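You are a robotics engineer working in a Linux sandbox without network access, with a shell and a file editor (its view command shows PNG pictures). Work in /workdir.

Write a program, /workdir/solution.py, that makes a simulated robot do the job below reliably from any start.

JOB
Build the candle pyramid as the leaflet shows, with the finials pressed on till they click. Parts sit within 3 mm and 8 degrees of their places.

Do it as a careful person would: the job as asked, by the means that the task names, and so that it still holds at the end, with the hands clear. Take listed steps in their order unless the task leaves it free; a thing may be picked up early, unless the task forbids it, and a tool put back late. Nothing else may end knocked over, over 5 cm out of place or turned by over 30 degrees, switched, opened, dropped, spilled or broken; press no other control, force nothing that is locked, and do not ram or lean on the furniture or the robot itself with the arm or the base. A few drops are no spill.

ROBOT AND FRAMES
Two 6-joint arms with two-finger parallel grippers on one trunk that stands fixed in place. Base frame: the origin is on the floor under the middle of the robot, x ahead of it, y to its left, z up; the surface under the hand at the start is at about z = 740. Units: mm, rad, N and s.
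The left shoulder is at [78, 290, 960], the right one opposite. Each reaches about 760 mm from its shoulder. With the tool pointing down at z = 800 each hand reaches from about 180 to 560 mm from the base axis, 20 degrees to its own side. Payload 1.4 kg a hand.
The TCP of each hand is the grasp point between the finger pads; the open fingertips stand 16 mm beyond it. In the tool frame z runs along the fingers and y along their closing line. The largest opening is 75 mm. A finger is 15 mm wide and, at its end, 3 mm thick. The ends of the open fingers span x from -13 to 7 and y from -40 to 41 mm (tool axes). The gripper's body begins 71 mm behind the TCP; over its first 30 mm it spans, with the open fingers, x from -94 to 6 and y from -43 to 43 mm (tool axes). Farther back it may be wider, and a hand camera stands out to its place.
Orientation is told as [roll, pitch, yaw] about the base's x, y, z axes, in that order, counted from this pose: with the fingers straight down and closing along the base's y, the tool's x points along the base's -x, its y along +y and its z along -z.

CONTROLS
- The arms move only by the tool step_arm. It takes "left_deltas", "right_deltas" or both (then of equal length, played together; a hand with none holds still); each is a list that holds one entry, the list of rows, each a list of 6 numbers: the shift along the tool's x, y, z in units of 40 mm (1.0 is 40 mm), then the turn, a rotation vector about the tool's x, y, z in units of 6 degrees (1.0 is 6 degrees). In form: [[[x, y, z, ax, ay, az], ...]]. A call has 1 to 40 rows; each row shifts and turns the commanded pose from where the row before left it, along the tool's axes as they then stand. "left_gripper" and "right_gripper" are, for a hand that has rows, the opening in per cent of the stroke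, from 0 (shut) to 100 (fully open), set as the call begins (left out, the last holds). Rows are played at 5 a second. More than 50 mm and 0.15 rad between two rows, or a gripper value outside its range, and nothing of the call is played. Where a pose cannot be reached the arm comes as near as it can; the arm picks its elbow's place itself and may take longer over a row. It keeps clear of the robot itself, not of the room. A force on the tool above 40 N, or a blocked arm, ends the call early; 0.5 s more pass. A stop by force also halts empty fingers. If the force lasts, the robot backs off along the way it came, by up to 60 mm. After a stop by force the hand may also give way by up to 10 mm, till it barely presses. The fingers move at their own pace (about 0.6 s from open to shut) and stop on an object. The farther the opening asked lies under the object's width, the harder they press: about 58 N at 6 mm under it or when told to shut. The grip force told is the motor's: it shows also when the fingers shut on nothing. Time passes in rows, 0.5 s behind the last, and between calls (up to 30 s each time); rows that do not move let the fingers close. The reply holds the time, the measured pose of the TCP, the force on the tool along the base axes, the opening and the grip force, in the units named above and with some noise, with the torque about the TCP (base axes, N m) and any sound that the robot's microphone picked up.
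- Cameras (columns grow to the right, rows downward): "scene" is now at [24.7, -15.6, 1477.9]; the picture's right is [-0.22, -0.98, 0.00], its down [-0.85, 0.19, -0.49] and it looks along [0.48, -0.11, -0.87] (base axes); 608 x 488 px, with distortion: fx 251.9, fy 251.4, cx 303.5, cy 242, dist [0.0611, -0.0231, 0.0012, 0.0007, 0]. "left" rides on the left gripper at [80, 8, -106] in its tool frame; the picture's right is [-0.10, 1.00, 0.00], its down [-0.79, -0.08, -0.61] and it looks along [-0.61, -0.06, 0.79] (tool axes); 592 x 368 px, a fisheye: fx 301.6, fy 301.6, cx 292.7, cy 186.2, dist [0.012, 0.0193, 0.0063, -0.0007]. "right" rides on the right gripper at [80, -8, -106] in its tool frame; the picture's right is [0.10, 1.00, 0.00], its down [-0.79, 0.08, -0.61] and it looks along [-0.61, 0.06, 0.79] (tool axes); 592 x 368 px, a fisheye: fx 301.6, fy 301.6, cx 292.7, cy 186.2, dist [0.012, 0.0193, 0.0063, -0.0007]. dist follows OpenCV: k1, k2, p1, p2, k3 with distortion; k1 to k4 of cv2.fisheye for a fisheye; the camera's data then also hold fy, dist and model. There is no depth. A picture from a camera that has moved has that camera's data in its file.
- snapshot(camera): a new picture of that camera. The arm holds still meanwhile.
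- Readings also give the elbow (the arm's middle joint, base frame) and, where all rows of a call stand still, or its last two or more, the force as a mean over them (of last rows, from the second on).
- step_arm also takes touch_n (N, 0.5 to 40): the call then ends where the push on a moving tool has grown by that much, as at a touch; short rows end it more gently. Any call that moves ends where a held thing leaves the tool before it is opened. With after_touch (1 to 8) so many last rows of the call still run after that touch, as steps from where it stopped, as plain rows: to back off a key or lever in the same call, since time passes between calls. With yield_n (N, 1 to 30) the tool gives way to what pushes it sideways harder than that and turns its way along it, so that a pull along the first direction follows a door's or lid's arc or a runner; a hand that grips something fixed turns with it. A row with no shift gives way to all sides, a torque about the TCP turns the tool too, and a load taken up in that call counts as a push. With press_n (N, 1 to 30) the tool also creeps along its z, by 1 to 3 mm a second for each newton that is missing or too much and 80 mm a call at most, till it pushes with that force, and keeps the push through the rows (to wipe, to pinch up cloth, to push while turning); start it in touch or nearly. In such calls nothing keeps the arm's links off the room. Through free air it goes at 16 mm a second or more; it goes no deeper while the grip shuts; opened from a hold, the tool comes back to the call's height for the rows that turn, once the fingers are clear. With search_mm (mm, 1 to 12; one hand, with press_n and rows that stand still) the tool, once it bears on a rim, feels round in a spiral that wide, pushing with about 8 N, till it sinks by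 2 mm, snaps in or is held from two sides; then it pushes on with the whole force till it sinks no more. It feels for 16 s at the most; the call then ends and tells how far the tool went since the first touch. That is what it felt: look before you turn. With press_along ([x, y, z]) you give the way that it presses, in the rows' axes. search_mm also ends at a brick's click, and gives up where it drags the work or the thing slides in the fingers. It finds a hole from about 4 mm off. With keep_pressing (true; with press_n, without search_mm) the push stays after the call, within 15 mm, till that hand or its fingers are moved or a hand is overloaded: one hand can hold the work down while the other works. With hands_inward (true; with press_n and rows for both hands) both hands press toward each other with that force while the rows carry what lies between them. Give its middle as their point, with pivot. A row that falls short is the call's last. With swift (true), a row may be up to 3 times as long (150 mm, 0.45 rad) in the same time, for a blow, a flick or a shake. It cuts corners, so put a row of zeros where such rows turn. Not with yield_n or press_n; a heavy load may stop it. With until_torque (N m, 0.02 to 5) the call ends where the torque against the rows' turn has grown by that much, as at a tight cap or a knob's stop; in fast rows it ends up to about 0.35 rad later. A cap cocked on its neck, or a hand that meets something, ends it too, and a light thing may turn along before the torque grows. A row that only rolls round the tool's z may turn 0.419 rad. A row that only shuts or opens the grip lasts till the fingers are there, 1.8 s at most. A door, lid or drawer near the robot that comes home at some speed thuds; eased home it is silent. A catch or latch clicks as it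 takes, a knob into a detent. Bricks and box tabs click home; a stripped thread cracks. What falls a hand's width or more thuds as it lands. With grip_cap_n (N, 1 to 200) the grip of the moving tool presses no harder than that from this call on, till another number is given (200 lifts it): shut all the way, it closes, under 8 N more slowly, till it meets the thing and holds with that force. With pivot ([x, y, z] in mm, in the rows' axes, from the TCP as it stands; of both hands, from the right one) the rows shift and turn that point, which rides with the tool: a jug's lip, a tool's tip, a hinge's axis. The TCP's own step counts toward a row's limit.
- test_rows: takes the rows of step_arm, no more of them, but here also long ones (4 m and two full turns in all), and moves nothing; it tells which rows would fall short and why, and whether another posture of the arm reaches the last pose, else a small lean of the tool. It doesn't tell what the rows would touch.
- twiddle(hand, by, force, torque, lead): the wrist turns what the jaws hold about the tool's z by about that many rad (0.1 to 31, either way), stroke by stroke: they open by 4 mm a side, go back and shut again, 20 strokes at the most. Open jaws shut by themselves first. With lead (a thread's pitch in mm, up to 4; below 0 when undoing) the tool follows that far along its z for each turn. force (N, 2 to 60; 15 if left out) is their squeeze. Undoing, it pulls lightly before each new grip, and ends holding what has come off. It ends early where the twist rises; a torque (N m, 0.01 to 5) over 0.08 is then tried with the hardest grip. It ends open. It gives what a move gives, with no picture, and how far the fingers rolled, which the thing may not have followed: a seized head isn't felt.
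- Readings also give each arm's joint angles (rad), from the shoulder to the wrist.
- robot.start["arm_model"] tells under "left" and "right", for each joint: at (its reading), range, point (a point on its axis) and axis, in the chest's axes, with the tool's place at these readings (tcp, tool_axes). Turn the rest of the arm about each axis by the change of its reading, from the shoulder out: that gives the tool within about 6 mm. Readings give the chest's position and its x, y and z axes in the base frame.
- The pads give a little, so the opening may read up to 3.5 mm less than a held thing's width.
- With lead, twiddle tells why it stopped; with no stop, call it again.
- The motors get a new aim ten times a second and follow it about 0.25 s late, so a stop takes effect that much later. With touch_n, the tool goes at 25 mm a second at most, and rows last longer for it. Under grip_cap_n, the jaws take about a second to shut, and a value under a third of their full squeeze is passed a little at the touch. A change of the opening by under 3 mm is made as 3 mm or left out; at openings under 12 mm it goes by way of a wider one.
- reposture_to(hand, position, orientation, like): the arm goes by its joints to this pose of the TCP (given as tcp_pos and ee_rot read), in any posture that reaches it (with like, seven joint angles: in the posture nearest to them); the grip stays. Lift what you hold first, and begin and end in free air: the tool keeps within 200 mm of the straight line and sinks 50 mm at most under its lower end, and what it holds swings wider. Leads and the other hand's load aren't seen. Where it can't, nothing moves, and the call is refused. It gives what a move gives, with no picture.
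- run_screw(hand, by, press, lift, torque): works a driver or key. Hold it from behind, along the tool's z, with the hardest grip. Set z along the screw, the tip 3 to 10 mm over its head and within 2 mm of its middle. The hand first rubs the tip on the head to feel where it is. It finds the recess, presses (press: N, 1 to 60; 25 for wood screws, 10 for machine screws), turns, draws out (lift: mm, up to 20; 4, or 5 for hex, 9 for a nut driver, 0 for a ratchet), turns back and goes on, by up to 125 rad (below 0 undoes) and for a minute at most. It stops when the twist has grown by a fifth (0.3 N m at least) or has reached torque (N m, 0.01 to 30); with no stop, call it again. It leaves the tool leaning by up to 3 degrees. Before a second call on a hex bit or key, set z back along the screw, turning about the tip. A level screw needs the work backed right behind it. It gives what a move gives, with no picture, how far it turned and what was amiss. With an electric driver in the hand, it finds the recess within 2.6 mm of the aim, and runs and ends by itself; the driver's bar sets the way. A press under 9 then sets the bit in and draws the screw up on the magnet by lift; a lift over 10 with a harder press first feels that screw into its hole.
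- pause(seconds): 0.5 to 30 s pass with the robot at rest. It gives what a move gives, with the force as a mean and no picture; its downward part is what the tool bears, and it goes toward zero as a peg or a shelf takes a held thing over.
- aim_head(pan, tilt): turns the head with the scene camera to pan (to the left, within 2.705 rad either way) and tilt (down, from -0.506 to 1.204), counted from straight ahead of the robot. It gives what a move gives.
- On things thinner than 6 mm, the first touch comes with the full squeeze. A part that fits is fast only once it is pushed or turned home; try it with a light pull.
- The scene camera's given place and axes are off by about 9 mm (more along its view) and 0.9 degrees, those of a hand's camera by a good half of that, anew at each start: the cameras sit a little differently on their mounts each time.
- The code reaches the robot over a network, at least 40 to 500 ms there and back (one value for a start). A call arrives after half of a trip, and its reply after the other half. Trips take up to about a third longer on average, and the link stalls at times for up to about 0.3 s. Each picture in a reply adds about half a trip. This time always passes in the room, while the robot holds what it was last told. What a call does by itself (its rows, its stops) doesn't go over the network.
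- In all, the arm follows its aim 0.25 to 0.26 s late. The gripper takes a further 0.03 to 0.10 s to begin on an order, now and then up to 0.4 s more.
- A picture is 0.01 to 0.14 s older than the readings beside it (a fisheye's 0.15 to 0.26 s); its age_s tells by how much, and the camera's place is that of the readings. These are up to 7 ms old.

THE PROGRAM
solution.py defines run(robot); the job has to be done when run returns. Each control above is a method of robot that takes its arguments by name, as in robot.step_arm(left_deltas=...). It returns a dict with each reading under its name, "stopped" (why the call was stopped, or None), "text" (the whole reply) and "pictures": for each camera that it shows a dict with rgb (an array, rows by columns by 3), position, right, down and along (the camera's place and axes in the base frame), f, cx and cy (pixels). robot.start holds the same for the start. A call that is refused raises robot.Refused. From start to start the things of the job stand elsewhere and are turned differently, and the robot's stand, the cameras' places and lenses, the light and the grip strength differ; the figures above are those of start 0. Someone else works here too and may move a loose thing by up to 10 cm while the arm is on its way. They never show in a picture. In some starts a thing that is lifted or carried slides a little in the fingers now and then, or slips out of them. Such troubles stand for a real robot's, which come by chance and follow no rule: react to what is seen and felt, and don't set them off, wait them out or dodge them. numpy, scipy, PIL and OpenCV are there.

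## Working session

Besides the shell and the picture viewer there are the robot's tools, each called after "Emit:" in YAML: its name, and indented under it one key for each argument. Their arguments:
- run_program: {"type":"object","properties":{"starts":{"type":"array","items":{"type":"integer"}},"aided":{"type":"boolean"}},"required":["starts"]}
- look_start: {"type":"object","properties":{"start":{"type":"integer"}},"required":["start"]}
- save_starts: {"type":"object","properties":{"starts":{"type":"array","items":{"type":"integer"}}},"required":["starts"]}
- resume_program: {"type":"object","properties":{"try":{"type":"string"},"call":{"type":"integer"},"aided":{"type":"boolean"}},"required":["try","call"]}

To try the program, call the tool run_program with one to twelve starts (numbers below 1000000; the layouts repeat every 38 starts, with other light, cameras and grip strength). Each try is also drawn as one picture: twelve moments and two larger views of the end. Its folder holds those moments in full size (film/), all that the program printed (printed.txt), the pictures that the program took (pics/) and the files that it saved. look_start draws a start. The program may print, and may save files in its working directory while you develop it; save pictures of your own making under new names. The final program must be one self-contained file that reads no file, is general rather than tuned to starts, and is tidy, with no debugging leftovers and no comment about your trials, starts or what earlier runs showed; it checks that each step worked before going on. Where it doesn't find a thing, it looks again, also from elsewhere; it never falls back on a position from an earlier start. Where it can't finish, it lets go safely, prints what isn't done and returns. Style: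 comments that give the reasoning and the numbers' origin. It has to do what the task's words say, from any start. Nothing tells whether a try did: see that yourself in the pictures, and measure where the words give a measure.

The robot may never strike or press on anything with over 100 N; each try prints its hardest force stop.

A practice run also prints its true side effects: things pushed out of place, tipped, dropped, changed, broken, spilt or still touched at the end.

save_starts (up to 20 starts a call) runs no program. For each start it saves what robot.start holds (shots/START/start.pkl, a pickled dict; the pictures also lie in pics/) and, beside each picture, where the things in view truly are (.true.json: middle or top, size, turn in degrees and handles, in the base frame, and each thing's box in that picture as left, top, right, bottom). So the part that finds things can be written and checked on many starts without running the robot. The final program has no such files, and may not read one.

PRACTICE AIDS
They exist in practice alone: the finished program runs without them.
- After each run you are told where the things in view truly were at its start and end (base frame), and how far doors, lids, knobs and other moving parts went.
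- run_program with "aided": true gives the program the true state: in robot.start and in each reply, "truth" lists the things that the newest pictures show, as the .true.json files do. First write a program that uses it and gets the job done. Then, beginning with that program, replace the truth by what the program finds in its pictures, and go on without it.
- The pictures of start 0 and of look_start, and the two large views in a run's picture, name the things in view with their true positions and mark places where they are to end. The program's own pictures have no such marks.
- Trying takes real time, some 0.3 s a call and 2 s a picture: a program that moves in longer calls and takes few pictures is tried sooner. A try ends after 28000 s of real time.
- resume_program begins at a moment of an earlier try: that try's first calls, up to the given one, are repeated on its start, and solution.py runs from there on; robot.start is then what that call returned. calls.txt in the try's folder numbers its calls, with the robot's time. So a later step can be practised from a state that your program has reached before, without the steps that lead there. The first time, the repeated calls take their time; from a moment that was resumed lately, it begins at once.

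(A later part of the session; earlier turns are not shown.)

```bash
cd /workdir && cat src/p5*
```

```text
# ---------------------------------------------------------------- survey

# Looks for either hand: x, y to its own side, z, then in degrees the heading toward the middle,
# the lean and a sideways tilt. They cover the bench, turn every joint both ways, and stay
# 80 mm over the tallest part, more than an arm is off before it is calibrated.
SURVEY = [(230, 330, 990, 0, -7, 0), (430, 330, 1010, -10, 8, 0), (520, 230, 1000, 60, 30, -15),
          (420, 230, 1000, 95, 6, 0), (400, 60, 1000, 85, 12, -10), (420, 60, 1010, 10, 10, 10),
          (235, 70, 990, 0, -7, 0), (380, 110, 1000, -65, 5, 15), (330, 220, 980, 40, 35, 0)]
LARGE = BASE, CROWN, WHEEL, TURNTABLE, LONG_RACK, WIDE_RACK
# Where in their racks the feet of the long parts may stand.
RACKED = [(CANDLE, WIDE_RACK, [(x, y, 4) for x in (-27, 27) for y in (-72, -24, 24, 72)]),
          (PILLAR, WIDE_RACK, [(x, y, 13) for x in (-27, 27) for y in (-72, -24, 24, 72)]),
          (SHAFT, LONG_RACK, [(0, y, 4) for y in (-94.5, 94.5)])]
COUNTS = {**dict.fromkeys(LARGE, 1), CANDLE: 4, PILLAR: 4, SHAFT: 1, TREE: 4, FINIAL: 4, LEAFLET: 1}
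LEVELS = 0, 22, 9, 31, 139  # where a part may come to lie: bench, base or rack, a loose disc, turntable, crown
STANDING, SEATED = sigmas(1.5, 0.2, 0.2, 2), sigmas(0.3, 0.3, 0.15, 4)


def double(thing, slack):
    """A stand-in for the thing, for fits that are not to move it."""
    other = Thing(thing.shape, thing.pose, slack)
    other.members = thing, *thing.members
    return other


class Shot:
    """A hand's picture with the readings beside it and the fits of the things that it shows."""

    def __init__(self, arm, picture):
        self.arm, self.motors, self.sense, self.fits = arm, arm.motors, arm.sense, {}
        self.view = View(picture, arm.mount, FIXED, arm)

    def place_view(self, slack):
        calibration = self.arm.calibration
        self.view.hang(None, calibration.pose(self.motors - calibration.play * self.sense) @ self.arm.mount, slack)


def find_mount(arm, shots):
    """Finds how the camera sits on the hand, from the fingers in its pictures."""
    camera = Node(arm.mount, sigmas(4, 4, 0.6, 0.6), arm)
    for shot in shots:
        shot.view.hang(camera, camera.pose, FIXED)
    for _ in range(2):
        fits = measure([(shot.view, finger) for shot in shots[::-2] for finger in arm.fingers], arm.hand)
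        camera.slack = sigmas(1, 1, 0.3, 0.3)
    if np.median([fit.quality for fit in fits]) < GOOD:
        raise Trouble(f"the {arm.name} camera does not show its fingers")
    arm.mount = camera.local
    for shot in shots:
        shot.view.screen_with(arm.hand)
        shot.place_view(FIXED)


def calibrate(shots):
    """Finds the arms' errors and the things' places on the bench that best explain all fits."""
    rows = [(shot, thing, fit) for shot in shots for thing, fit in shot.fits.items()]
    arms = list(dict.fromkeys(shot.arm for shot, _, _ in rows))
    things = list(dict.fromkeys(thing for _, thing, _ in rows))
    of_arm = np.array([arms.index(shot.arm) for shot, _, _ in rows])
    of_thing = [things.index(thing) for _, thing, _ in rows]
    motors, sense = np.array([(shot.motors, shot.sense) for shot, _, _ in rows]).swapaxes(0, 1)
    unseen = inverse(np.array([shot.arm.mount @ fit.pose for shot, _, fit in rows]))
    strengths, axes = np.linalg.eigh([fit.information for _, _, fit in rows])
    weights = axes * np.sqrt(strengths.clip(0))[:, None]
    before, size = np.array([thing.pose for thing in things]), len(Calibration.SIZES)

    def unpacked(numbers):
        steps = numbers[size * len(arms):].reshape(-1, 3) * [20, 20, 0.3]
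        return ([Calibration(arm.side, numbers[size * k:size * (k + 1)]) for k, arm in enumerate(arms)],
                frame(before[:, :3, 3] + steps * [1, 1, 0], turn_z(steps[:, 2]) @ before[:, :3, :3]))

    def misfits(numbers, trust):
        calibrations, poses = unpacked(numbers)
        tools = np.array([each.pose(motors - each.play * sense) for each in calibrations])[of_arm, range(len(rows))]
        errors = np.einsum("ni,nij->nj", twist_of(unseen @ inverse(tools) @ poses[of_thing]), weights)
        return np.r_[(errors * trust).ravel(), numbers]

    numbers, trust = np.concatenate([arm.calibration.numbers for arm in arms] + [np.zeros(3 * len(things))]), 0.1
    for _ in range(3):
        numbers = least_squares(misfits, numbers, args=(trust,), max_nfev=3, x_scale=10.0).x
        errors = misfits(numbers, 1.0)[:6 * len(rows)].reshape(-1, 6)
        # An arm repeats itself less well than a fit does, and a fit that is far off is a wrong one.
        trust = 0.4 / np.sqrt(1 + (errors ** 2).sum(1, keepdims=True) / 12 ** 2)
    calibrations, poses = unpacked(numbers)
    for arm, calibration in zip(arms, calibrations):
        arm.calibration = calibration
        arm.drop_trim()
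    for thing, pose in zip(things, poses):
        thing.hang(None, pose, STANDING)


def map_bench(evidence):
    """Over the grid: where the bench is bare, and heights for whatever else stands about."""
    green, grey = (evidence.slices(colour, 0).sum(0) for colour in ("bench", "grey"))
    seen = green[..., 1]
    bare = green[..., 0] > 0.6 * seen + 0.1
    unknown = ndimage.binary_opening((seen > 1.5) & (green[..., 0] + grey[..., 0] < 0.25 * seen), np.ones((3, 3)))
    unknown[:np.argmax(bare.sum(1) > 80) + 3] = False   # the floor before the bench
    beside = ~ndimage.binary_dilation(bare.sum(0) > 10, iterations=30)  # the next table's kit has tall rods
    return bare, np.maximum(55 * unknown, 180 * beside)


class Bench:
    """What is known of the bench: the arms, the things on it and the pictures taken of it."""

    def __init__(self, robot):
        self.robot, self.arms = robot, [Arm(robot, "left"), Arm(robot, "right")]
        self.things, self.views = [], []
        self.bare = self.clutter = np.zeros(GRID.shape[:2])
        self.homes = {}         # where a thing stood before it was slid aside
        self.mirages = []       # where a closer look did not show a part
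        self.mishaps = []       # the poses of the hands when there was trouble
        self.random = np.random.default_rng(0)

    def all(self, shape):
        return [thing for thing in self.things if thing.shape is shape]

    def one(self, shape):
        if not self.all(shape):
            raise Changed(f"the {shape.name} is not to be seen")
        return self.all(shape)[0]

    def whole(self, thing):
        """The thing with the parts that sit on it. Trees and wheel may turn, so they do not count for the base."""
        parts = tuple(part for part in self.things if part.foot is not None and thing in part.parent.chain()
                      and part.shape is not WHEEL and (part.shape is not TREE or part.parent is thing))
        for part in parts:
            part.reseat()
        return joined(thing, parts) if parts else thing

    def large(self):
        return [self.whole(thing) for thing in self.things if thing.shape in LARGE and not thing.parent]

    def picture(self, camera):
        return self.robot.snapshot(camera=camera)["pictures"][camera]

    def head_view(self):
        picture = self.picture("scene")
        axes = Rotation.from_matrix(np.transpose([picture["right"], picture["down"], picture["along"]]))
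        view = View(picture, frame(picture["position"], axes.as_matrix()), sigmas(12, 8, 0.8, 1.2))
        return self.anchored(view)

    def anchored(self, view):
        """The view, with its pose corrected by the large things that it shows."""
        measure([(view, double(thing, STANDING)) for thing in self.large()], self.things)
        view.slack = sigmas(1, 1 if self.things else 6, 0.1, 0.1)
        return view

    def survey(self, pan):
        """Calibrates both arms on the large things, then finds all the others. With a pan, all looks are varied."""
        self.things, shots = [], []
        for arm in self.arms:
            arm.calibration = Calibration(arm.side, np.zeros(len(Calibration.SIZES)))
            arm.sweep(arm.parked, 75)
        self.robot.aim_head(pan=pan, tilt=1.05)
        overview = self.head_view()
        for shape in LARGE:
            self.find(shape, [overview], shape.rests())
        base = self.one(BASE)
        for arm in self.arms:
            own = self.tour(arm, pan != 0)
            find_mount(arm, own)
            own.sort(key=lambda shot: -visible(shot.view, base, []))
            for shot in own:
                known = sum(len(other.fits) > 1 for other in own)
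                self.sight(shot, sigmas(16, 10, 3, 2.5) / (1 + known), sigmas(4, 0.1, 0.1, 8) / (1 + known))
                if len(shot.fits) > 1 and known < 4:
                    calibrate(shots + own)
            if sum(len(shot.fits) > 0 for shot in own) < 6:
                raise Trouble(f"the {arm.name} camera shows too little to calibrate its arm")
            shots += own
            calibrate(shots)
        for shot in shots:
            self.sight(shot, sigmas(2, 2, 0.3, 0.3), STANDING)
        calibrate(shots)
        for shot in shots:
            shot.place_view(sigmas(0.7, 0.7, 0.1, 0.1))
        # What the hands do not see clearly as well was a false find of the head's coarse picture.
        self.things = [thing for thing in self.things
                       if sum(shot.fits[thing].quality > 0.6 for shot in shots if thing in shot.fits) > 1]
        self.views = [self.head_view()] + [shot.view for shot in shots]
        self.find_missing()

    def find_missing(self):
        for shape in LARGE:
            self.find(shape, self.views, shape.rests())
        # The leaflet has the wall's colour, so only its edges tell where behind the base it stands.
        behind = [(0, frame(base.place + [x, y, 0])) for base in self.all(BASE) for x in (160, 210) for y in range(-120, 121, 60)]
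        self.find(LEAFLET, self.views[:1], [], behind)
        for shape, rack, feet in RACKED:
            # A part that was brushed may be left leaning in its hole.
            for leans in ([np.zeros(3)], 13 * DEG * level(np.arange(0, 360, 90) * DEG)):
                holes = [(0, frame(foot, turn(lean))) for thing in self.all(rack)
                         for foot in moved(thing.pose, np.array(feet)) for lean in leans]
                self.find(shape, self.views, [], holes)
        for shaft, rack in itertools.product(self.all(SHAFT), self.all(LONG_RACK)):
            if not self.all(SLEEVE):
                self.things.append(Thing(SLEEVE, inverse(rack.pose) @ frame([*shaft.place[:2], TABLE]), FIXED, rack))
        for height, shape in itertools.product(LEVELS, (TREE, FINIAL, CANDLE, PILLAR, SHAFT)):
            self.find(shape, self.views, shape.rests(height))
        self.bare, self.clutter = map_bench(Evidence(self.views, self.things))

    def take_stock(self):
        """Looks over the bench again, from new places, forgets what is gone and looks for what is missing."""
        self.views = [self.head_view()]
        for arm in self.arms:
            for shot in self.tour(arm, True) if arm.held is None else ():
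                shot.view.screen_with(arm.hand)
                shot.place_view(sigmas(2, 2, 0.3, 0.3))
                self.views.append(self.anchored(shot.view))
        for thing in [thing for thing in self.things if not thing.parent and thing.shape is not LEAFLET]:
            whole = self.whole(thing)
            group = [other for other in self.things if thing in other.chain()]
            self.things = [other for other in self.things if other not in group]
            quality, pose = self.try_place(whole.shape, thing.pose, 0.4)
            if quality < GOOD and whole.members:
                # What is built on the base goes along with it.
                places = Evidence(self.views, self.things).likely_poses(whole.shape, [frame(rotation=pose[:3, :3])])
                quality, pose = max([(quality, pose)] + [self.try_place(whole.shape, place, 1.0) for _, place in places[:3]],
                                    key=lambda trial: trial[0])
            if quality > 0.7 * GOOD or whole.members:
                thing.hang(None, pose, STANDING)
                self.things += group
            else: note("  gone", thing.shape.name, thing.middle, quality)  #DEV
        for part in self.fallen():
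            self.things = [thing for thing in self.things if part not in thing.chain()]
        self.find_missing()

    def fallen(self):
        """The slim parts of the pyramid that the latest pictures ought to show and do not."""
        def quality(part):
            views = [view for view in self.best_views(part, self.views) if visible(view, part, self.things) > 0.4]
            return max([fit.quality for fit in measure([(view, double(part, 2 * SEATED)) for view in views], self.things)] or [GOOD])

        note("  fallen", *["%s%d" % (part.shape.name[:2], 100 * quality(part)) for part in self.things if part.foot is not None and part.shape.lying])  #DEV
        return [part for part in self.things if part.foot is not None and part.shape.lying and quality(part) < 0.65 * GOOD]

    def try_place(self, shape, pose, doubt):
        views = self.best_views(Thing(shape, pose, FIXED), self.views)
        return self.try_pose(shape, pose, views, doubt) if views else (GOOD, pose)

    def tour(self, arm, varied):
        shots, rise = [], max([0] + [thing.top - TABLE - 170 for thing in self.things
                                     if thing.shape is not LEAFLET and thing.parent not in self.arms])
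        for x, y, z, *degrees in SURVEY + varied * self.random.uniform(-1, 1, (len(SURVEY), 6)) * [20, 30, 0, 15, 3, 0]:
            heading, lean, tilt = np.array(degrees) * DEG * [-arm.side, 1, arm.side]
            angles = arm.angles_at(frame([x, y * arm.side, z + rise], attitude(heading, lean) @ turn_x(tilt)))
            if leeway(angles) > 0.04 or not varied:
                arm.sweep(angles, 75)
                shots.append(Shot(arm, self.picture(arm.name)))
        arm.sweep(arm.parked)
        return shots

    def sight(self, shot, view_slack, thing_slack):
        """Fits the things in one of the survey's pictures. Their places are left to the calibration."""
        shot.place_view(view_slack)
        shown = [thing for thing in self.things if visible(shot.view, thing, []) > 0.45]
        fits = measure([(shot.view, double(thing, thing_slack)) for thing in shown], shown)
        shot.fits = {thing: fit for thing, fit in zip(shown, fits) if fit.quality > GOOD}

    def find(self, shape, views, rests, places=None):
        """Looks for the things of that shape that are not known yet: in those resting poses, or at those places."""
        found, count = [], COUNTS[shape] - len(self.all(shape))
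        if count > 0 and places is None:
            taller = [thing for thing in self.things if thing.top > TABLE + moved(rests[0], shape.middle)[2]]
            places = Evidence(views, taller).likely_poses(shape, rests)[:count + 3]
        for score, pose in places if count > 0 else ():
            thing = Thing(shape, pose, FIXED)
            best = self.best_views(thing, views)
            if best:
                pose = max((self.try_pose(shape, guess, best[:2], 1.0) for guess in guesses(shape, pose, rests)),
                           key=lambda trial: trial[0])[1]
                score -= 0.2 * sum(np.linalg.norm(thing.middle - mirage) < 15 for mirage in self.mirages)
                found.append((*self.try_pose(shape, pose, best, 0.4), score))
        if found: note("  find", shape.name, *["%.2f/%.2f@%s" % (q, s, moved(p, shape.middle).round().astype(int).tolist()) for q, p, s in sorted(found, key=lambda t: -t[0] - t[2])[:count + 1]])  #DEV
        for quality, pose, score in sorted(found, key=lambda trial: -trial[0] - trial[2]):
            thing = Thing(shape, pose, STANDING)
            # Slim outlines fit other things' edges by chance with up to 0.48.
            if quality > (0.5 if shape.lying else GOOD) and len(self.all(shape)) < COUNTS[shape] and not self.overlaps(thing):
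                self.things.append(thing)

    def overlaps(self, thing):
        points = moved(thing.pose, (thing.shape.skin[::10] + thing.shape.middle) / 2)
        return any(np.linalg.norm(thing.middle - other.middle) < 14 * (other.shape is thing.shape)
                   or (other.shape.distance(moved(inverse(other.pose), points)) < 0).mean() > 0.3 for other in self.things)

    def best_views(self, thing, views):
        merits = [visible(view, thing, self.things) ** 2 / np.linalg.norm(view.place - thing.middle) for view in views]
        return [views[k] for k in np.argsort(merits)[:-6:-1] if merits[k] > 0.2 * max(merits)]

    def try_pose(self, shape, pose, views, doubt):
        """Fits the shape near the pose in the views; gives the mean quality and the fitted pose."""
        leaning = 0.2 < tilt_of(pose) < 1.4     # that leaves more freedom, so it has to fit better
        propped = leaning or tilt_of(pose) > 1 and not shape.is_small
        slack = sigmas(max(5, shape.reach / 10), 3 if propped else 0.3, 8 if propped else 0.5, 15 if shape.reach < 110 else 6)
        thing, before = Thing(shape, pose, doubt * slack), [view.local for view in views]
        fits = measure([(view, thing) for view in views], self.things)
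        for view, local in zip(views, before):
            view.local = local
        return np.mean([fit.quality for fit in fits]) - 0.06 * leaning, thing.pose


def guesses(shape, pose, rests):
    """The poses to try at a place that the colours point to, since they say little about the turn."""
    middle = moved(pose, shape.middle) * [1, 1, 0] + UP * TABLE
    if not rests:
        return [pose]
    if shape.is_small:
        rests = rests + [shape.resting(60 * DEG, rests[0][2, 3])] * (shape is TREE)     # it may have toppled against a rack
        return [frame(middle, turn_z(spin * DEG)) @ rest for rest in rests for spin in range(0, 360 if tilt_of(rest) else 1, 45)]
    spins = [0, 180] if tilt_of(pose) else np.arange(3) * 120 / shape.repeats if shape.repeats > 2 else [0]
    return [frame(middle, turn_z(spin * DEG)) @ shifted(pose, -middle) for spin in spins]
```

```bash
cd /workdir && cat src/p6* src/p9* src/dev* exp.py
```

```text
# ---------------------------------------------------------------- room to move

def hand_points(opening):
    """Points on a hand's surface in its tool frame, closest together at the fingertips."""
    return np.vstack([FINGER_POINTS * [1, side, 1] + [0, side * opening / 2, 0] for side in (-1, 1)] + [BODY_POINTS])


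FINGER_POINTS = np.vstack([solid.skin(spacing) for solid, spacing in zip(FINGERS[1].solids, (4, 8, 13, 13))])
BODY_POINTS = np.vstack([solid.skin(15.0) for solid in PALM.solids + WRIST.solids])
BALL = unit(np.array([corner for corner in itertools.product((-1, 0, 1), repeat=3) if any(corner)]))


def link_points(arm, angles):
    """Points on the forearm, the wrist and the motor that stands out from it, as balls of 42 mm along them."""
    angles = angles + arm.calibration.zeros
    elbow, wrist, sideways = np.moveaxis(skeleton(angles), -2, 0)
    motor = sideways - 55 * (turn_z(angles[..., 0]) @ turn_y(slopes(angles)[..., 2]))[..., 0]
    centres = np.stack([wrist + (elbow - wrist) * share for share in np.linspace(0, 1, 6)] + [sideways, motor], -2)
    return (centres[..., None, :] + 42 * BALL).reshape(*angles.shape[:-1], 8 * len(BALL), 3) + arm.calibration.root


class Relief:
    """The heights of all that stands on the bench, on a grid of 1 mm, widened by a range of margins.

    Hands come and go from straight above, so the room under an overhang is of no use to them.
    """
    CORNER, CELLS = np.array([0, -700]), (1000, 1460)
    MARGINS = np.array([0, 1, 2, 3, 4, 6, 8, 11, 15, 20, 26])

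    def __init__(self, things, clutter):
        first = ((self.CORNER - GRID[0, 0, :2]) / GRID_STEP)
        cells = [np.clip(np.round(first[k] + np.arange(self.CELLS[k]) / GRID_STEP), 0, GRID.shape[k] - 1) for k in (0, 1)]
        heights = np.int16(clutter[np.ix_(*(index.astype(int) for index in cells))])
        heights[:PLATE_FRONT - 6] = PLATE_TOP - TABLE
        for thing in things + [Thing(PEDESTAL, frame([60, y, TABLE]), FIXED) for y in (-300, 300)]:
            for points in thing.shape.skins:
                self.raise_under(heights, moved(thing.pose, points) - [*self.CORNER, TABLE])
        layers = [heights]
        for step in np.diff(self.MARGINS):
            disc = np.hypot(*np.mgrid[-step:step + 1, -step:step + 1]) < step + 0.2 + 0.3 * (len(layers) % 2)
            layers.append(cv2.dilate(layers[-1], np.uint8(disc)))
        self.layers = np.stack(layers)

    @staticmethod
    def raise_under(heights, points):
        low = np.maximum(points[:, :2].min(0) - 1, 0).astype(int)
        window = heights[low[0]:max(int(points[:, 0].max()) + 2, 0), low[1]:max(int(points[:, 1].max()) + 2, 0)]
        solid, corners = np.zeros_like(window), np.int32(np.round(points[:, :2] - low))[:, ::-1]
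        for height in np.unique(np.round(points[:, 2])) if window.size else ():
            cv2.fillConvexPoly(solid, cv2.convexHull(corners[points[:, 2] >= height - 1]), float(height))
        np.maximum(window, solid, out=window)

    def gaps(self, points, sideways=0.0, below=0.0):
        """For each list of points, the least level distance to anything, less the allowances."""
        x, y = (np.clip(points[..., k] + (0.5 - self.CORNER[k]), 0, self.CELLS[k] - 1).astype(np.int32) for k in (0, 1))
        height = points[..., 2] - TABLE - below
        near = height < self.layers[-1][x, y]
        gaps = np.full(near.shape, 40.0, np.float32)
        gaps[near] = np.r_[-1, self.MARGINS][(height[near] >= self.layers[:, x[near], y[near]]).sum(0)]
        return (gaps - sideways).min(-1)

    def hand_gaps(self, poses, points):
        # The farther from the TCP, the less exactly the hand's shape and place are known.
        allowance = np.clip(np.linalg.norm(points, axis=1) / 20 - 1.5, 0, 5)
        return self.gaps(moved(np.float32(poses), np.float32(points)), allowance, 1.2 + allowance)


def arm_points(arm, angles):
    """Points all over an arm, with what it holds, at one or many sets of joint angles."""
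    points = hand_points(arm.opening)[::2]
    if arm.held:
        points = np.r_[points, moved(arm.held.local, arm.held.shape.skin[::len(arm.held.shape.skin) // 250 + 1])]
    return np.concatenate([moved(arm.pose_at(angles), points), link_points(arm, angles)], -2)


def ascent(arm, angles, relief, steps=30):
    """Joint angles that lift the tool in steps of 10 mm.

    It goes straight up at first and while the elbow is well bent. After that it draws back as
    well, or the shoulder alone lifts it, whichever has more room.
    """
    path = [angles]
    for step in range(steps):
        here = path[-1]
        shifts = 10 * UP - np.array([[0], [4], [8]]) * level(here[0])
        ways = np.r_[arm.angles_at(shifted(arm.pose_at(here), shifts)), [here - [0, 0.02, 0, 0, 0, 0]]]
        straightening = (min(here[2], KINK + 0.65) - ways[:, 2]).clip(0) * (step > 2)
        costs = np.array([0, 0.3, 0.6, 1]) + 30 * straightening + 100 * (leeway(ways) < min(leeway(here), 0.04) - 1e-6)
        if costs.argmin() > 0:
            costs += 10 / relief.gaps(arm_points(arm, ways)).clip(0.5, 20)
        path.append(ways[costs.argmin()])


def over_the_top(arm, goal, relief):
    """The way up from where the arm is and the way down to the goal, high enough to cross between."""
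    def clear(angles):
        return relief.gaps(arm_points(arm, angles), below=25.0) >= 20

    ways = [ascent(arm, arm.angles, relief), ascent(arm, goal, relief)]
    heights, ends = [arm.pose_at(way)[:, 2, 3] for way in ways], [np.argmax(clear(way)) for way in ways]
    while max(ends) < len(ways[0]):
        up, down = ways[0][:ends[0] + 1], ways[1][ends[1]::-1]
        across = between(up[-1], down[0], strides(up[-1], down[0], 20, 0.1))
        if clear(across).all():
            return up, across, down
        ends[int(heights[1][ends[1]] < heights[0][ends[0]])] += 1
    raise Trouble(f"the {arm.name} arm has no free way")


def distance_between(arm, path, other, drop=0.0):
    """How near the arm comes along the path to the other one, also if that is lowered by the drop."""
    points = arm_points(other, other.angles_at(shifted(other.pose, np.unique([0, -drop / 2, -drop])[:, None] * UP)))
    return cKDTree(np.vstack(points)).query(arm_points(arm, path)[..., ::2, :], distance_upper_bound=100)[0].min()


# ---------------------------------------------------------------- grasps

SPINS = frame(rotation=turn_z(np.arange(0, 360, 10) * DEG))
PICK_ROOM, RELEASE_ROOM = 11.0, 7.0     # how much wider than the part the fingers open
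HOVER = 48.0    # over a grasp; the fingertips then clear a pillar's top by 13


class Grasps:
    """The ways to hold a part across its axis, as tool poses in the part's frame.

    Each site gives the height over the foot where the pads end, and the part's width there.
    The fingers are at one of the leans (degrees) from the axis, which they cross at one of the
    depths beyond the TCP. A keyed part has holes to line up, so its spin in the hand matters.
    """
    PAD = np.array([(6.8, 0, 16), (-4.2, 0, 16), (6.8, 0, 4), (-15, 0, 4)])

    def __init__(self, shape, sites, depths, leans, keyed=False, by_ends=False):
        rows = []
        for (rank, (height, width)), depth, lean in itertools.product(enumerate(sites), depths, leans):
            pose = frame(rotation=attitude(0, lean * DEG)) @ frame(-depth * UP)
            crossing = (height - moved(pose, self.PAD)[:, 2].min()) * UP
            if shape.distance(moved(shifted(pose, crossing), hand_points(width + 3))).min() > 0.3:
                # A small forward lean gives the hand's camera its best view, and a deep grip holds best.
                rows.append((shifted(pose, crossing), crossing, width, min(((lean - 20) / 60) ** 2, 2) + (depth / 12) ** 4 + 3 * rank))
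        for side, depth, lean in itertools.product((-90, 90), (11.5, 13), range(30, 151, 30)) if by_ends else ():
            # Between foot and tip, to get a lying part out from where its sides cannot be reached.
            pose = frame(shape.middle, turn_z((lean + 90) * DEG) @ turn_y(-90 * DEG) @ turn_z(side * DEG)) @ frame([-1.3, 0, -depth])
            rows.append((pose, shape.middle, shape.height, 5 + (depth / 12) ** 4))
        self.poses, self.crossings, self.widths, self.costs = map(np.array, zip(*rows))
        self.keyed = keyed


STEEP, ANY_LEAN = range(-20, 70, 5), range(-120, 121, 10)
GRASPS = {
    CUP: Grasps(CUP, [(2.5, 20.5)], [9], STEEP),
    BAR: Grasps(BAR, [(8, 45)], [9], STEEP),
    TURNTABLE: Grasps(TURNTABLE, [(11, 18)], [7], STEEP, keyed=True),
    CROWN: Grasps(CROWN, [(11.5, 32)], [7], STEEP, keyed=True),
    WHEEL: Grasps(WHEEL, [(28.5, 18)], [7], STEEP),
    TREE: Grasps(TREE, [(15, 21), (24, 18), (35, 13)], [6, 10, 12], [*range(-150, -20, 15), *STEEP, *range(70, 151, 10)]),
    PILLAR: Grasps(PILLAR, [(104, 18), (46, 18)], [4, 11], ANY_LEAN),
    CANDLE: Grasps(CANDLE, [(40, 14)], [4, 12], ANY_LEAN),
    FINIAL: Grasps(FINIAL, [(2.5, 18)], [7, 11, 13], range(-145, 146, 10), by_ends=True),
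    SHAFT: Grasps(SHAFT, [(130, 16)], [5, 11.5], ANY_LEAN),
}


def body_gaps(arm, angles, points):
    """How far a hand stays from the robot's body as the readings have it, since the robot refuses to go nearer."""
    # Besides the hand itself it keeps two balls clear, one round the fingertips and one round their roots.
    points, radii = np.r_[points, [(0, 0, 10), (-44, 0, -30)]], np.r_[np.zeros(len(points)), 17, 45]
    x, y, z = np.moveaxis(moved(shifted(tool_pose(angles), [60, 300 * arm.side, 960]), points), -1, 0)
    plate = x - PLATE_FRONT, z - PLATE_TOP - 15
    pedestal = np.hypot(x - 60, np.abs(y) - 300) - PEDESTAL.radius, z - TABLE - PEDESTAL.height
    return (np.linalg.norm(np.clip([plate, pedestal], 0, None), axis=1).min(0) - radii).min(-1)


def pose_costs(arm, poses, relief, opening, lift=HOVER, reserve=1):
    """How awkward each tool pose is to come down to; infinite where it is out of reach or has no room.

    A plan keeps a reserve of both, since a part never sits in the fingers quite as planned.
    """
    angles = arm.angles_at(np.array([poses, shifted(poses, lift * UP)]))
    # A nearly straight elbow has little reach left for corrections, and makes them coarse.
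    spare, angles = leeway(angles - [0, 0, 0.08, 0, 0, 0]).min(0), angles[0]
    left, gaps, points = np.flatnonzero(spare > 0.02 + 0.04 * reserve), np.zeros(len(poses)), hand_points(opening)
    for some in (points[ConvexHull(points).vertices], points[::6], points):
        for batch in np.array_split(left, len(left) * len(some) // 200000 + 1):
            gaps[batch] = relief.hand_gaps(shifted(poses[batch], 2.5 * (1 - reserve) * UP), some)
            if (poses[batch, 0, 3] < 380).any():    # aims lead by 5 to 10 mm
                gaps[batch] = np.minimum(gaps[batch], (body_gaps(arm, angles[batch], some) - 4) / 3.5)
        left = left[gaps[left] >= reserve]
    costs = np.full(len(poses), np.inf)
    costs[left] = (8 / gaps[left].clip(0.5, 15) + 0.15 / spare[left].clip(None, 0.5) + 0.25 * (angles[left, 4:] ** 2).sum(1)
                   + (0.9 / (angles[left, 2] - KINK).clip(0.45, 1.2)) ** 4 - 0.3)
    costs[left[relief.gaps(link_points(arm, angles[left]), 8, 8) < 0]] = np.inf
    return costs


class Holds:
    """All grasps of a part at one pose, with their costs.

    The axes of the costs are: arm, grasp, choices that are free again at the next pose, and
    the spin in the hand that a keyed part keeps. A lying part may be taken a little askew,
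    since the closing fingers turn it straight.
    """

    def __init__(self, arms, thing, relief, room=PICK_ROOM, lift=HOVER, picking=True):
        grasps, pose = GRASPS[thing.shape], thing.pose
        choices = [(0, room)] + [(0, 6)] * picking + [(k * 15, room + abs(k) * 6) for k in (-1, 1, -2, 2) if picking and tilt_of(pose) > 1]
        skews, rooms = np.array(choices).T[..., None]
        spins = SPINS[::18] if thing.shape is BAR else SPINS[np.abs((pose @ SPINS)[:, 2, 1]) < 0.4]
        crossings = moved(pose, grasps.crossings)[:, None, None]
        tools = frame(crossings, turn_z(skews * DEG)) @ shifted(pose @ spins @ grasps.poses[:, None, None], -crossings)
        widths = grasps.widths[:, None, None]
        openings = np.broadcast_to(widths + rooms, tools.shape[:3])
        own = grasps.costs[:, None, None] / 2 + (skews * widths / 270) ** 2 + 3 * (rooms < room) + 25 * tools[..., 2, 1] ** 2
        costs = np.array([own] * len(arms))
        for (arm, each), opening in itertools.product(zip(arms, costs), np.unique(openings)):
            each[openings == opening] += pose_costs(arm, tools[openings == opening], relief, opening, lift)
        axes = (len(tools), -1, len(SPINS) // 4) if grasps.keyed else (len(tools), -1, 1)
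        self.tools, self.openings = tools.reshape(*axes, 4, 4), openings.reshape(axes)
        self.costs = costs.reshape(len(arms), *axes)
        self.least = self.costs.min(2, keepdims=True)


def viewpoints(arm, target):
    """Joint angles that show the target in the part of the hand's picture that the fingers leave free."""
    heading, dip, distance, aside, below = np.array(list(itertools.product(
        np.arange(0, 360, 15) * DEG, np.array([12, 25, 40, 55, 70]) * DEG, (185, 225, 280, 350, 430),
        np.array([-25, 0, 25]) * DEG, np.array([16, 25]) * DEG))).T
    sight = attitude(heading, np.pi / 2 - dip)
    rotation = sight @ turn_x(aside) @ turn_y(below)
    angles = arm.angles_at(frame(target - sight[:, :, 2] * distance[:, None] - rotation @ arm.mount[:3, 3], rotation))
    return angles[leeway(angles) > 0.08]


def run(robot):
    builder = Builder(robot)
    try:
        builder.build()
        print("The pyramid is built.")
    except (Trouble, robot.Refused) as trouble:
        print(f"Giving up: {trouble}.")
        for _ in range(3):
            with contextlib.suppress(Trouble, robot.Refused):
                builder.back_off(True)
        for shape, *_ in STEPS:
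            missing = COUNTS[shape] - sum(part.foot is not None for part in builder.all(shape))
            if missing:
                print(f"Not done: {missing} x {shape.name}.")
import io, os
LOG=open('log.txt','w'); CLOCK=[None]; SEEN=[0]
def note(*a): print('%4d'%(CLOCK[0].n if CLOCK[0] else 0),*['%.2f'%x if isinstance(x,(float,np.floating)) else x for x in a],file=LOG,flush=True)
def sounds(t): return [l[:90] for l in dict.fromkeys(t.split("\n")) if any(w in l.lower() for w in('sound','click','thud','slid','slip','heard'))]
def seen(b,views,fits,subjects):
    SEEN[0]+=1; ims=[]
    for v in views:
        F=[f for (w,t),f in fits.items() if w is v]; c=v.project(subjects[-1].place*.6+subjects[-1].middle*.4); R=110 if subjects[-1].shape.radius<30 else 170
        im=cv2.resize((np.clip((v.rgb/255.)**.75*1.15,0,1)*255).astype(np.uint8),None,fx=3,fy=3,interpolation=cv2.INTER_CUBIC)
        for f in F:
            W=getattr(f,'weights',None)
            if W is None or len(W)!=len(f.pixels): W=np.zeros(len(f.pixels))
            for p,w in zip(f.pixels,W): cv2.circle(im,tuple(int(x) for x in((p+.5)*3-.5)*16),22,(0,255,255) if w>.4 else (255,0,255),-1,cv2.LINE_AA,4)
        c=np.clip(c,R,v.size-R).astype(int); im=im[3*(c[1]-R):3*(c[1]+R),3*(c[0]-R):3*(c[0]+R)][::-1,::-1,::-1]
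        ims.append(cv2.resize(im,(600,600),interpolation=cv2.INTER_AREA))
    cv2.imwrite('look%03d.jpg'%SEEN[0],np.hstack(ims))
    note('  look',SEEN[0],' | '.join(' '.join('%s%d'%(t.shape.name[:2],f.quality*100) for (w,t),f in fits.items() if w is v) for v in views),
         'arm',twist_of(inverse(views[0].parent.pose_at(views[0].parent.angles))@views[0].parent.local)[:3].round(1))
class Pick(pickle.Pickler):
    def persistent_id(s,o):
        if isinstance(o,Recorder): return ('robot',)
        if isinstance(o,Shape): return ('shape',ALL_SHAPES.index(o))
        if isinstance(o,type) and globals().get(o.__name__) is o and o.__module__==Shape.__module__: return ('class',o.__name__)
class Unpick(pickle.Unpickler):
    def persistent_load(s,p): return CLOCK[0] if p[0]=='robot' else ALL_SHAPES[p[1]] if p[0]=='shape' else globals()[p[1]]
ALL_SHAPES=[BASE,TURNTABLE,CROWN,WHEEL,PILLAR,CANDLE,TREE,FINIAL,SHAFT,WIDE_RACK,LONG_RACK,LEAFLET,SLEEVE,*FINGERS,PALM,WRIST,CUP,BAR]
def checkpoint(b,label=''):
    v,b.views=b.views,[]
    with open('state%d.pkl'%CLOCK[0].n,'wb') as f: Pick(f).dump(b)
    b.views=v; note('CHECKPOINT',label,'t=%.0f'%CLOCK[0].time,'cpu=%.0f'%time.process_time(),'mem=%d'%(__import__('resource').getrusage(0).ru_maxrss/1024))
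def begin(robot,cls):
    CLOCK[0]=r=Recorder(robot)
    if robot.start['time_s']>1:
        f=open('/workdir/tmp/resume.txt').read().strip(); r.n=int(f.split('state')[-1][:-4]); b=Unpick(open(f,'rb')).load(); b.__class__=cls
        return b
    return cls(r)
import pickle, time, sys, traceback
np.set_printoptions(precision=2, suppress=True, linewidth=200)
class Recorder:
    def __init__(s, robot):
        s.robot, s.start, s.Refused, s.f, s.n, s.time = robot, robot.start, robot.Refused, open('rec.pkl', 'wb'), 0, 0
        s.truth = robot.start.get('truth'); s.keep('start', {}, robot.start)
    def keep(s, name, k, r):
        for p in r.get('pictures', {}).values(): p['number'] = s.n
        s.time = r.get('time_s', s.time); s.truth = r.get('truth') or s.truth
        r = dict(r); r['pictures'] = {c: {a: b for a, b in p.items() if a != 'rgb'} for c, p in r.get('pictures', {}).items()}
        pickle.dump((name, k, r), s.f); s.f.flush()
    def __getattr__(s, name):
        if name.startswith('__'): raise AttributeError(name)
        def call(**k):
            r = getattr(s.robot, name)(**k); s.n += 1; s.keep(name, k, r); return r
        return call
TROUBLES=[0]
def trouble_hook(b):
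    TROUBLES[0]+=1
    if os.path.exists('/workdir/tmp/stop_on_trouble') or TROUBLES[0]>7 or CLOCK[0].time>3300: traceback.print_exc(file=LOG); raise RuntimeError('stop')
def run(robot):
    b=begin(robot,Builder)
    try: b.build(); note('DONE')
    except Exception: traceback.print_exc(file=LOG,chain=False); LOG.flush()
```

```bash
cd /workdir && cat src/p3*
```

```text
# ---------------------------------------------------------------- pictures

def sample(image, pixels):
    """The image between its pixels, at an array of (column, row) pairs with three axes."""
    return cv2.remap(image, pixels.astype(np.float32), None, cv2.INTER_CUBIC, borderMode=cv2.BORDER_REPLICATE)


class View(Node):
    """One picture, as a node at its camera. Its screens are the hands, as they stood at the time."""

    def __init__(self, picture, local, slack, parent=None):
        super().__init__(local, slack, parent)
        self.rgb = np.asarray(picture["rgb"], np.uint8)
        self.size = np.array(self.rgb.shape[1::-1])
        self.focal = np.array([picture["f"], picture.get("fy", picture["f"])])
        self.centre = np.array([picture["cx"], picture["cy"]])
        self.lens, self.fisheye = picture["dist"], picture["model"] == "fisheye"
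        self.bench, self.shade, self.screens = np.array([-0.14, -0.17, 4.35]), np.zeros((1, 1), np.float32), []
        self.balance()

    def screen_with(self, things):
        self.screens = [Thing(thing.shape, inverse(self.pose) @ thing.pose, FIXED, self) for thing in things]

    def clear_of(self, things):
        """A mask of the pixels that none of the things covers."""
        mask = np.ones(self.rgb.shape[:2], np.uint8)
        for thing in things:
            pose = inverse(self.pose) @ thing.pose
            for points in thing.shape.skins:
                points = moved(pose, points)
                if (points[:, 2] > 0).sum() > 2:
                    cv2.fillConvexPoly(mask, cv2.convexHull(np.int32(self.pixels(points[points[:, 2] > 0]) + 0.5)), 0)
        return cv2.erode(mask, np.ones((5, 5)), borderValue=0)

    def pixels(self, points):
        """Where points, given in the camera's frame, are in the picture."""
        k = self.lens
        if self.fisheye:
            off_axis = np.hypot(points[..., 0], points[..., 1]) + 1e-9
            angle = np.arctan2(off_axis, points[..., 2]).clip(None, 1.6)
            u = angle ** 2
            flat = points[..., :2] * (angle * np.polyval([*k[::-1], 1], u) / off_axis)[..., None]
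        else:
            x, y = np.moveaxis(points[..., :2] / points[..., 2:].clip(1), -1, 0)
            u = (x * x + y * y).clip(None, 3.5)
            gain = np.polyval([k[4], k[1], k[0], 1], u)
            flat = np.stack([x * gain + 2 * k[2] * x * y + k[3] * (u + 2 * x * x),
                             y * gain + 2 * k[3] * x * y + k[2] * (u + 2 * y * y)], -1)
        return flat * self.focal + self.centre

    def project(self, points):
        return self.pixels(moved(inverse(self.pose), points))

    def shows(self, pixels, border=3):
        return ((pixels > border) & (pixels < self.size - 1 - border)).all(-1)

    def tints(self):
        """For each pixel the three numbers of its colour, and how much shade lies on the bench near it."""
        red, green, blue = cv2.split(cv2.GaussianBlur(self.rgb.astype(np.float32), (0, 0), 0.8) + 3)
        return cv2.merge([np.log(red / green), np.log(blue / green), np.log((red + green + blue) / 3),
                          cv2.resize(self.shade, red.shape[::-1])])

    def balance(self):
        """Finds the bench's tint in this picture, starting from the usual one, and the shade on it."""
        tints = self.tints()[2::4, 2::4]
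        for width in (0.10, 0.06, 0.04):
            near = np.linalg.norm(tints[..., :2] - self.bench[:2], axis=2) < width
            if near.mean() > 0.02:
                self.bench = np.r_[np.median(tints[near, :2], 0), np.percentile(tints[near, 2], 70)]
        near = np.linalg.norm(tints[..., :2] - self.bench[:2], axis=2) < 0.12
        total, weight = (cv2.GaussianBlur(near * value, (0, 0), 2.5) for value in (self.bench[2] - tints[..., 2], 1.0))
        self.shade = np.float32(total / (weight + 0.05)).clip(0)

    def likeness(self, colour, tints=None):
        """How well each pixel goes with the colour, lit or shaded, from 0 to 1."""
        model, tints = np.float32(COLOURS[colour]), self.tints() if tints is None else tints
        off = tints[..., :3] - np.float32(self.bench) - model[:3]
        off[..., 2] += np.clip(-off[..., 2], 0, tints[..., 3])
        return 1 / (1 + (((off / model[3:]) ** 2).sum(-1) / 6) ** 3)

    def contrast(self):
        """Brightness and two colour differences, since shading changes the latter less."""
        mix = np.float32([[1 / 3, 1 / 3, 1 / 3], [1, -1, 0], [0.35, 0.35, -0.7]])
        return cv2.GaussianBlur(cv2.transform(self.rgb.astype(np.float32), mix), (0, 0), 0.6)


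class Fit:
    """Lays a shape's outline over the edges in a picture.

    It leaves the pose in the camera's frame, the information matrix of that pose, and the
    quality: about the share of the outline that has an edge with the right colour inside.
    """
    EDGE_NOISE = 0.7    # px; well over one edge's scatter, as neighbouring points err alike
    SHADED = 165.0      # so near the camera a thing is in the hand's shade
    FEWEST = 12

    def __init__(self, view, shape, guess, covariance, screens):
        self.view, self.shape, self.guess, self.pose, self.screens = view, shape, guess, guess, screens
        self.contrast, self.tints = view.contrast(), view.tints()
        self.covariance = covariance + 1e-10 * np.eye(6)
        self.information, self.pull = np.zeros((6, 6)), np.zeros(6)
        self.quality = 0.0
        if self.draw() and self.search(1.0) > 6 and self.draw():
            self.search(0.25)
        for reach in (3.0, 2.0, 1.5):
            if self.draw():
                self.refine(reach)
        self.contrast = self.tints = None

    def draw(self):
        """Works out the visible outline in pixels and how a twist of the shape moves it."""
        view, pose = self.view, self.pose
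        spacing = 2.5 * np.linalg.norm(moved(pose, self.shape.middle)) / view.focal[0]
        rows = self.shape.outline(inverse(pose)[:3, 3], spacing)
        whole = max(len(rows), 1)
        rows = rows[view.shows(view.pixels(moved(pose, rows[:, :3])))]
        for shape, into in self.screens:
            rows = rows[~shape.hides(moved(into @ pose, rows[:, :3]), into[:3, 3], 1.0)]
        self.count, self.share = len(rows), len(rows) / whole
        points = rows[:, :3]
        self.pixels = view.pixels(moved(pose, points))
        by_shift = (view.pixels(moved(pose, points[:, None] + 0.01 * np.eye(3))) - self.pixels[:, None]) / 0.01
        by_shift = by_shift.transpose(0, 2, 1)
        self.flow = np.concatenate([by_shift, np.cross(points[:, None], by_shift)], -1)
        along, out = (np.einsum("nij,nj->ni", by_shift, rows[:, k:k + 3]) for k in (3, 6))
        across = unit(along[:, ::-1] * [1, -1])
        self.normals = across * np.sign((across * out).sum(1, keepdims=True))
        # Spinning a turned part about its own axis leaves its outline where it is.
        self.flow[np.abs(np.cross(points, rows[:, 6:9])[:, 2]) < 1e-6, :, 5] = 0
        self.colours, self.worth = rows[:, 9].astype(int), np.ones(self.count)
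        if self.shape.is_small:
            # Where a part stands out only against itself, as a tree's tiers do, no clear edge can be expected.
            eye, beside = inverse(pose)[:3, 3], points + unit(rows[:, 6:9])
            self.worth -= 0.8 * self.shape.hides(2 * beside - eye, eye, 0)
        return self.count >= self.FEWEST

    def search(self, scale):
        """Tries many poses, ever closer around the best ones; returns how far in px it looked."""
        pick = slice(None, None, self.count // 160 + 1)
        pixels, normals, colours = self.pixels[pick], self.normals[pick], self.colours[pick]
        root = np.linalg.cholesky(self.covariance) * scale
        flow = self.flow[pick] @ root
        spread, axes = np.linalg.eigh(np.einsum("nij,nik->jk", flow, flow) / len(flow))
        spread, flow = np.sqrt(spread.clip(1e-9)), np.float32(flow @ axes)
        if spread.max() < 0.6:
            return 0
        low = np.maximum(pixels.min(0) - 4 * spread.max() - 8, 0).astype(int)
        high = np.minimum(pixels.max(0) + 4 * spread.max() + 8, self.view.size).astype(int)
        window = np.s_[low[1]:high[1], low[0]:high[0]]
        contrast = self.contrast[window]
        dx, dy = (cv2.Sobel(contrast, -1, *order, scale=1 / 8) for order in ((1, 0), (0, 1)))
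        edges = [self.strength(np.linalg.norm(dx * np.float32(x) + dy * np.float32(y), axis=2), contrast[..., 0])
                 for x, y, _ in level(np.arange(8) * np.pi / 8)]
        edges = [np.maximum(edge - 0.6 * edges[k - 4], 0) for k, edge in enumerate(edges)]
        kinds, kind = np.unique(colours, return_inverse=True)
        fills = [self.view.likeness(COLOUR_NAMES[k], self.tints[window]) for k in kinds]
        slant = np.round(bearing(normals) * 8 / np.pi).astype(int) % 8
        random = np.random.default_rng(0)
        best, blur, width = np.zeros((1, 6)), np.clip(spread.max() / 3, 1, 8), np.full(6, 1.4)
        while blur > 0.6:
            size = np.ones((int(blur) // 2 * 2 + 1,) * 2)
            maps = np.stack([cv2.GaussianBlur(cv2.dilate(edge, size), (0, 0), 0.7 * blur) for edge in edges]
                            + [cv2.GaussianBlur(fill, (0, 0), 0.7 * blur) for fill in fills])

            def read(layer, at):
                at = np.clip(at + np.float32(0.5 - low), 0, np.float32(high - low - 1)).astype(np.int32)
                return maps[layer, at[..., 1], at[..., 0]].mean(1)

            for _ in range(2):
                tries = np.r_[best, best[random.integers(len(best), size=600)] + random.normal(size=(600, 6)) * width]
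                at = np.float32(pixels) + (flow @ np.float32(tries.T)).transpose(2, 0, 1)
                step = np.float32(normals * (1 + 0.6 * blur))
                score = read(slant, at) + 0.8 * read(8 + kind, at - step) - 0.5 * read(8 + kind, at + step)
                best = tries[np.argsort(0.004 * (tries ** 2).sum(1) - score)[:8]]
                width = np.minimum(0.7 * blur / spread, 0.5)
            blur /= 1.8
        self.pose = self.pose @ twist(root @ axes @ (best[0] * (spread > 0.3)))
        return spread.max()

    @staticmethod
    def strength(slope, brightness):
        """From 0 to 1; half at a step per px of about three times the grain."""
        ratio = (slope / (1.5 + 0.03 * brightness)) ** 2
        return ratio / (1 + ratio)

    def refine(self, reach):
        """One robust least-squares step toward the nearest clear edges within the reach (px)."""
        offsets = np.arange(-4.5, 4.6, 0.5)
        spots = self.pixels[:, None] + offsets[:, None] * self.normals[:, None]
        sideways = (self.normals[:, ::-1] * [1, -1])[:, None]
        strips = np.mean([sample(self.contrast, spots + sideways * s) for s in (-0.9, 0, 0.9)], 0)
        slope = np.linalg.norm(strips[:, 2:] - strips[:, :-2], axis=2)
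        before, here, after, offsets = slope[:, :-2], slope[:, 1:-1], slope[:, 2:], offsets[2:-2]
        merit = here * ((here >= before) & (here > after)) * np.exp(-(offsets / reach) ** 2 / 2)
        peak = np.arange(self.count), merit.argmax(1)
        bend = np.minimum(before + after - 2 * here, -1e-6)
        self.gaps = offsets[peak[1]] + ((before - after) / bend)[peak].clip(-1, 1) / 4
        inside = sample(self.tints, (self.pixels + (self.gaps[:, None].clip(-1, 1) - 1.8) * self.normals)[:, None])[:, 0]
        fill = np.zeros(self.count)
        for k in np.unique(self.colours):
            fill[self.colours == k] = self.view.likeness(COLOUR_NAMES[k], inside[self.colours == k])
        under_hand = np.linalg.norm(moved(self.pose, self.shape.middle)) < self.SHADED
        fill += (1 - fill) * (inside[:, 3] - 0.2 + under_hand).clip(0, 0.6)    # deep shade shows little of a colour
        clear = self.strength(here[peak], strips[:, 9, 0]) * (merit[peak] > 0)
        # A seventh unknown lets the whole outline swell, as blur and gloss make it do.
        rates = np.c_[np.einsum("ni,nij->nj", self.normals, self.flow), np.ones(self.count)]
        prior = np.zeros((7, 7))
        prior[:6, :6], prior[6, 6] = np.linalg.inv(self.covariance), 1 / 0.3 ** 2
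        drift, step = np.r_[twist_of(inverse(self.guess) @ self.pose), 0], np.zeros(7)
        for _ in range(4):
            self.weights = clear * (0.3 + 0.7 * fill) / (1 + ((self.gaps - rates @ step) / (0.4 * reach)) ** 4)
            weighted = rates.T * self.weights / self.EDGE_NOISE ** 2
            step = np.linalg.solve(weighted @ rates + prior, weighted @ self.gaps - prior @ drift)
        normal, pull = weighted @ rates, weighted @ (self.gaps - rates[:, :6] @ step[:6])
        swell = normal[:6, 6] / (normal[6, 6] + prior[6, 6])
        self.information, self.pull = normal[:6, :6] - np.outer(swell, normal[6, :6]), pull[:6] - swell * pull[6]
        self.pose = self.pose @ twist(step[:6])
        close = clear / (1 + (self.gaps - rates @ step) ** 4)
        self.quality = np.average(close * (0.25 + 0.75 * fill), weights=self.worth)


def screens_of(view, thing, others):
    """What may hide some of the thing, each shape with the camera's pose in its frame."""
    eye, sight = view.place, thing.middle - view.place
    screens = []
    for other in others + view.screens:
        middle = other.middle - eye
        share = np.clip(middle @ sight / (sight @ sight), 0, 1)
        near = np.linalg.norm(middle - share * sight) < other.shape.reach + share * thing.shape.reach
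        if near and other not in (thing, *thing.members):
            screens.append((other.shape, inverse(other.pose) @ view.pose))
    return screens


def unhidden(points, eye, others):
    """The share of the points that can be seen from the eye."""
    seen, sight = np.ones(len(points), bool), points.mean(0) - eye
    for other in others:
        if np.linalg.norm(np.cross(other.middle - eye, unit(sight))) < other.shape.reach + np.ptp(points, axis=0).max():
            into = inverse(other.pose)
            seen &= ~other.shape.hides(moved(into, points), moved(into, eye), 0.5)
    return seen.mean()


def visible(view, thing, others):
    """The share of the thing that the view should show."""
    points = thing.shape.skin[::len(thing.shape.skin) // 30 + 1]
    points = moved(inverse(view.pose) @ thing.pose, points)
    seen = view.shows(view.pixels(points), 6)
    for shape, into in screens_of(view, thing, others) if seen.any() else ():
        seen &= ~shape.hides(moved(into, points), into[:3, 3], -0.5)
    return seen.mean()


GOOD = 0.42


def measure(pairs, others):
    """Fits each (view, thing) pair in turn and lets all nodes that they hang on take up the misfit.

    This is a Kalman filter over the nodes' slack. It returns the fits; poor ones change nothing.
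    """
    nodes = list(dict.fromkeys(node for view, thing in pairs for node in view.chain() + thing.chain()))
    covariance = np.diag(np.ravel([node.slack for node in nodes]) ** 2)
    fits = []
    for view, thing in pairs:
        into = inverse(thing.pose)
        rates = np.hstack([adjoint(into @ node.slack_frame()) * ((node in thing.chain()) - (node in view.chain()))
                           for node in nodes])
        spread = rates @ covariance @ rates.T
        fit = Fit(view, thing.shape, inverse(into @ view.pose), spread, screens_of(view, thing, others))
        fits.append(fit)
        if fit.quality > GOOD:
            gain = covariance @ rates.T @ np.linalg.inv(np.eye(6) + fit.information @ spread)
            steps = gain @ (fit.information @ twist_of(inverse(fit.guess) @ fit.pose) + fit.pull)
            covariance = covariance - gain @ fit.information @ rates @ covariance
            covariance = (covariance + covariance.T) / 2
            for node, step in zip(nodes, steps.reshape(-1, 6)):
                node.adjust(step)
    return fits


GRID_STEP = 4.0
GRID = np.stack(np.meshgrid(np.arange(120, 900, GRID_STEP), np.arange(-520, 580, GRID_STEP), TABLE, indexing="ij"), -1)[:, :, 0]


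def probes(shape, pose):
    """Points in a posed shape and points beside it, as rows of (point, number of its colour, weight)."""
    random, count = np.random.default_rng(0), max(40, int(shape.reach))
    points = random.uniform(shape.skin.min(0), shape.skin.max(0), (40 * count, 3))
    depths = np.array([solid.distance(points) for solid in shape.solids])
    within = np.flatnonzero(depths.min(0) < 0)[:count]
    colours = np.array([COLOUR_NAMES.index(solid.colour) for solid in shape.solids])[depths.argmin(0)[within]]
    inside, skin = moved(pose, points[within]), moved(pose, shape.skin)
    around = random.uniform(skin.min(0) - 16, skin.max(0) + 16, (15 * count, 3))[:, :2]
    around = around[np.abs(cKDTree(skin[:, :2]).query(around)[0] - 13) < 3][:count]
    nearest = cKDTree(inside[:, :2]).query(around, 8)[1][np.arange(len(around)), np.arange(len(around)) % 8]
    return np.r_[np.c_[inside, colours, np.full(len(inside), 1 / len(inside))],
                 np.c_[around, inside[nearest, 2], colours[nearest], np.full(len(around), -1 / len(around))]]


class Evidence:
    """How well several pictures agree on a colour in the space over the bench, known things left out."""

    def __init__(self, views, known):
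        self.views, self.layers, self.likenesses = views, {}, {}
        self.masks = [np.float32(view.clear_of(view.screens + known)) for view in views]

    def slices(self, colour, height):
        """For each picture, over the grid at that height: the likeness where it is seen, and whether it is."""
        if colour not in self.likenesses:
            self.likenesses[colour] = [cv2.merge([view.likeness(colour) * mask, mask])
                                       for view, mask in zip(self.views, self.masks)]
        return np.array([cv2.remap(image, np.float32(view.project(GRID + UP * height)), None, cv2.INTER_LINEAR)
                         for view, image in zip(self.views, self.likenesses[colour])])

    def layer(self, colour, height):
        if (colour, height) not in self.layers:
            total = self.slices(colour, height).sum(0)
            self.layers[colour, height] = total[..., 0] / (total[..., 1] + 0.1 * len(self.views))
        return self.layers[colour, height]

    def likely_poses(self, shape, rests):
        """The places where the colours go best with the shape in one of its resting poses, best first."""
        poses, scores = [], []
        for rest in rests:
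            period = 360 if tilt_of(rest) > 0.1 else 360 // shape.repeats if shape.repeats == 2 else 1
            rows = probes(shape, rest)
            for rotation in turn_z(np.arange(0, period, 30 if shape.reach < 45 else 10) * DEG):
                cells = np.round(rows[:, :3] @ rotation.T / GRID_STEP).astype(int)[:, :2]
                poses.append(frame(rotation=rotation) @ rest)
                scores.append(sum(np.float32(weight) * np.roll(self.layer(COLOUR_NAMES[int(colour)], 10 * max(round(z / 10), 1) - 1),
                                                   -cell, (0, 1)) for cell, (z, colour, weight) in zip(cells, rows[:, 2:])))
        best, which = np.max(scores, 0), np.argmax(scores, 0)
        peaks = np.argwhere((best == ndimage.maximum_filter(best, 7)) & (best > max(0.1, 0.3 * best.max())))
        return [(best[i, j], shifted(poses[which[i, j]], GRID[i, j])) for i, j in sorted(peaks, key=lambda at: -best[tuple(at)])]
```

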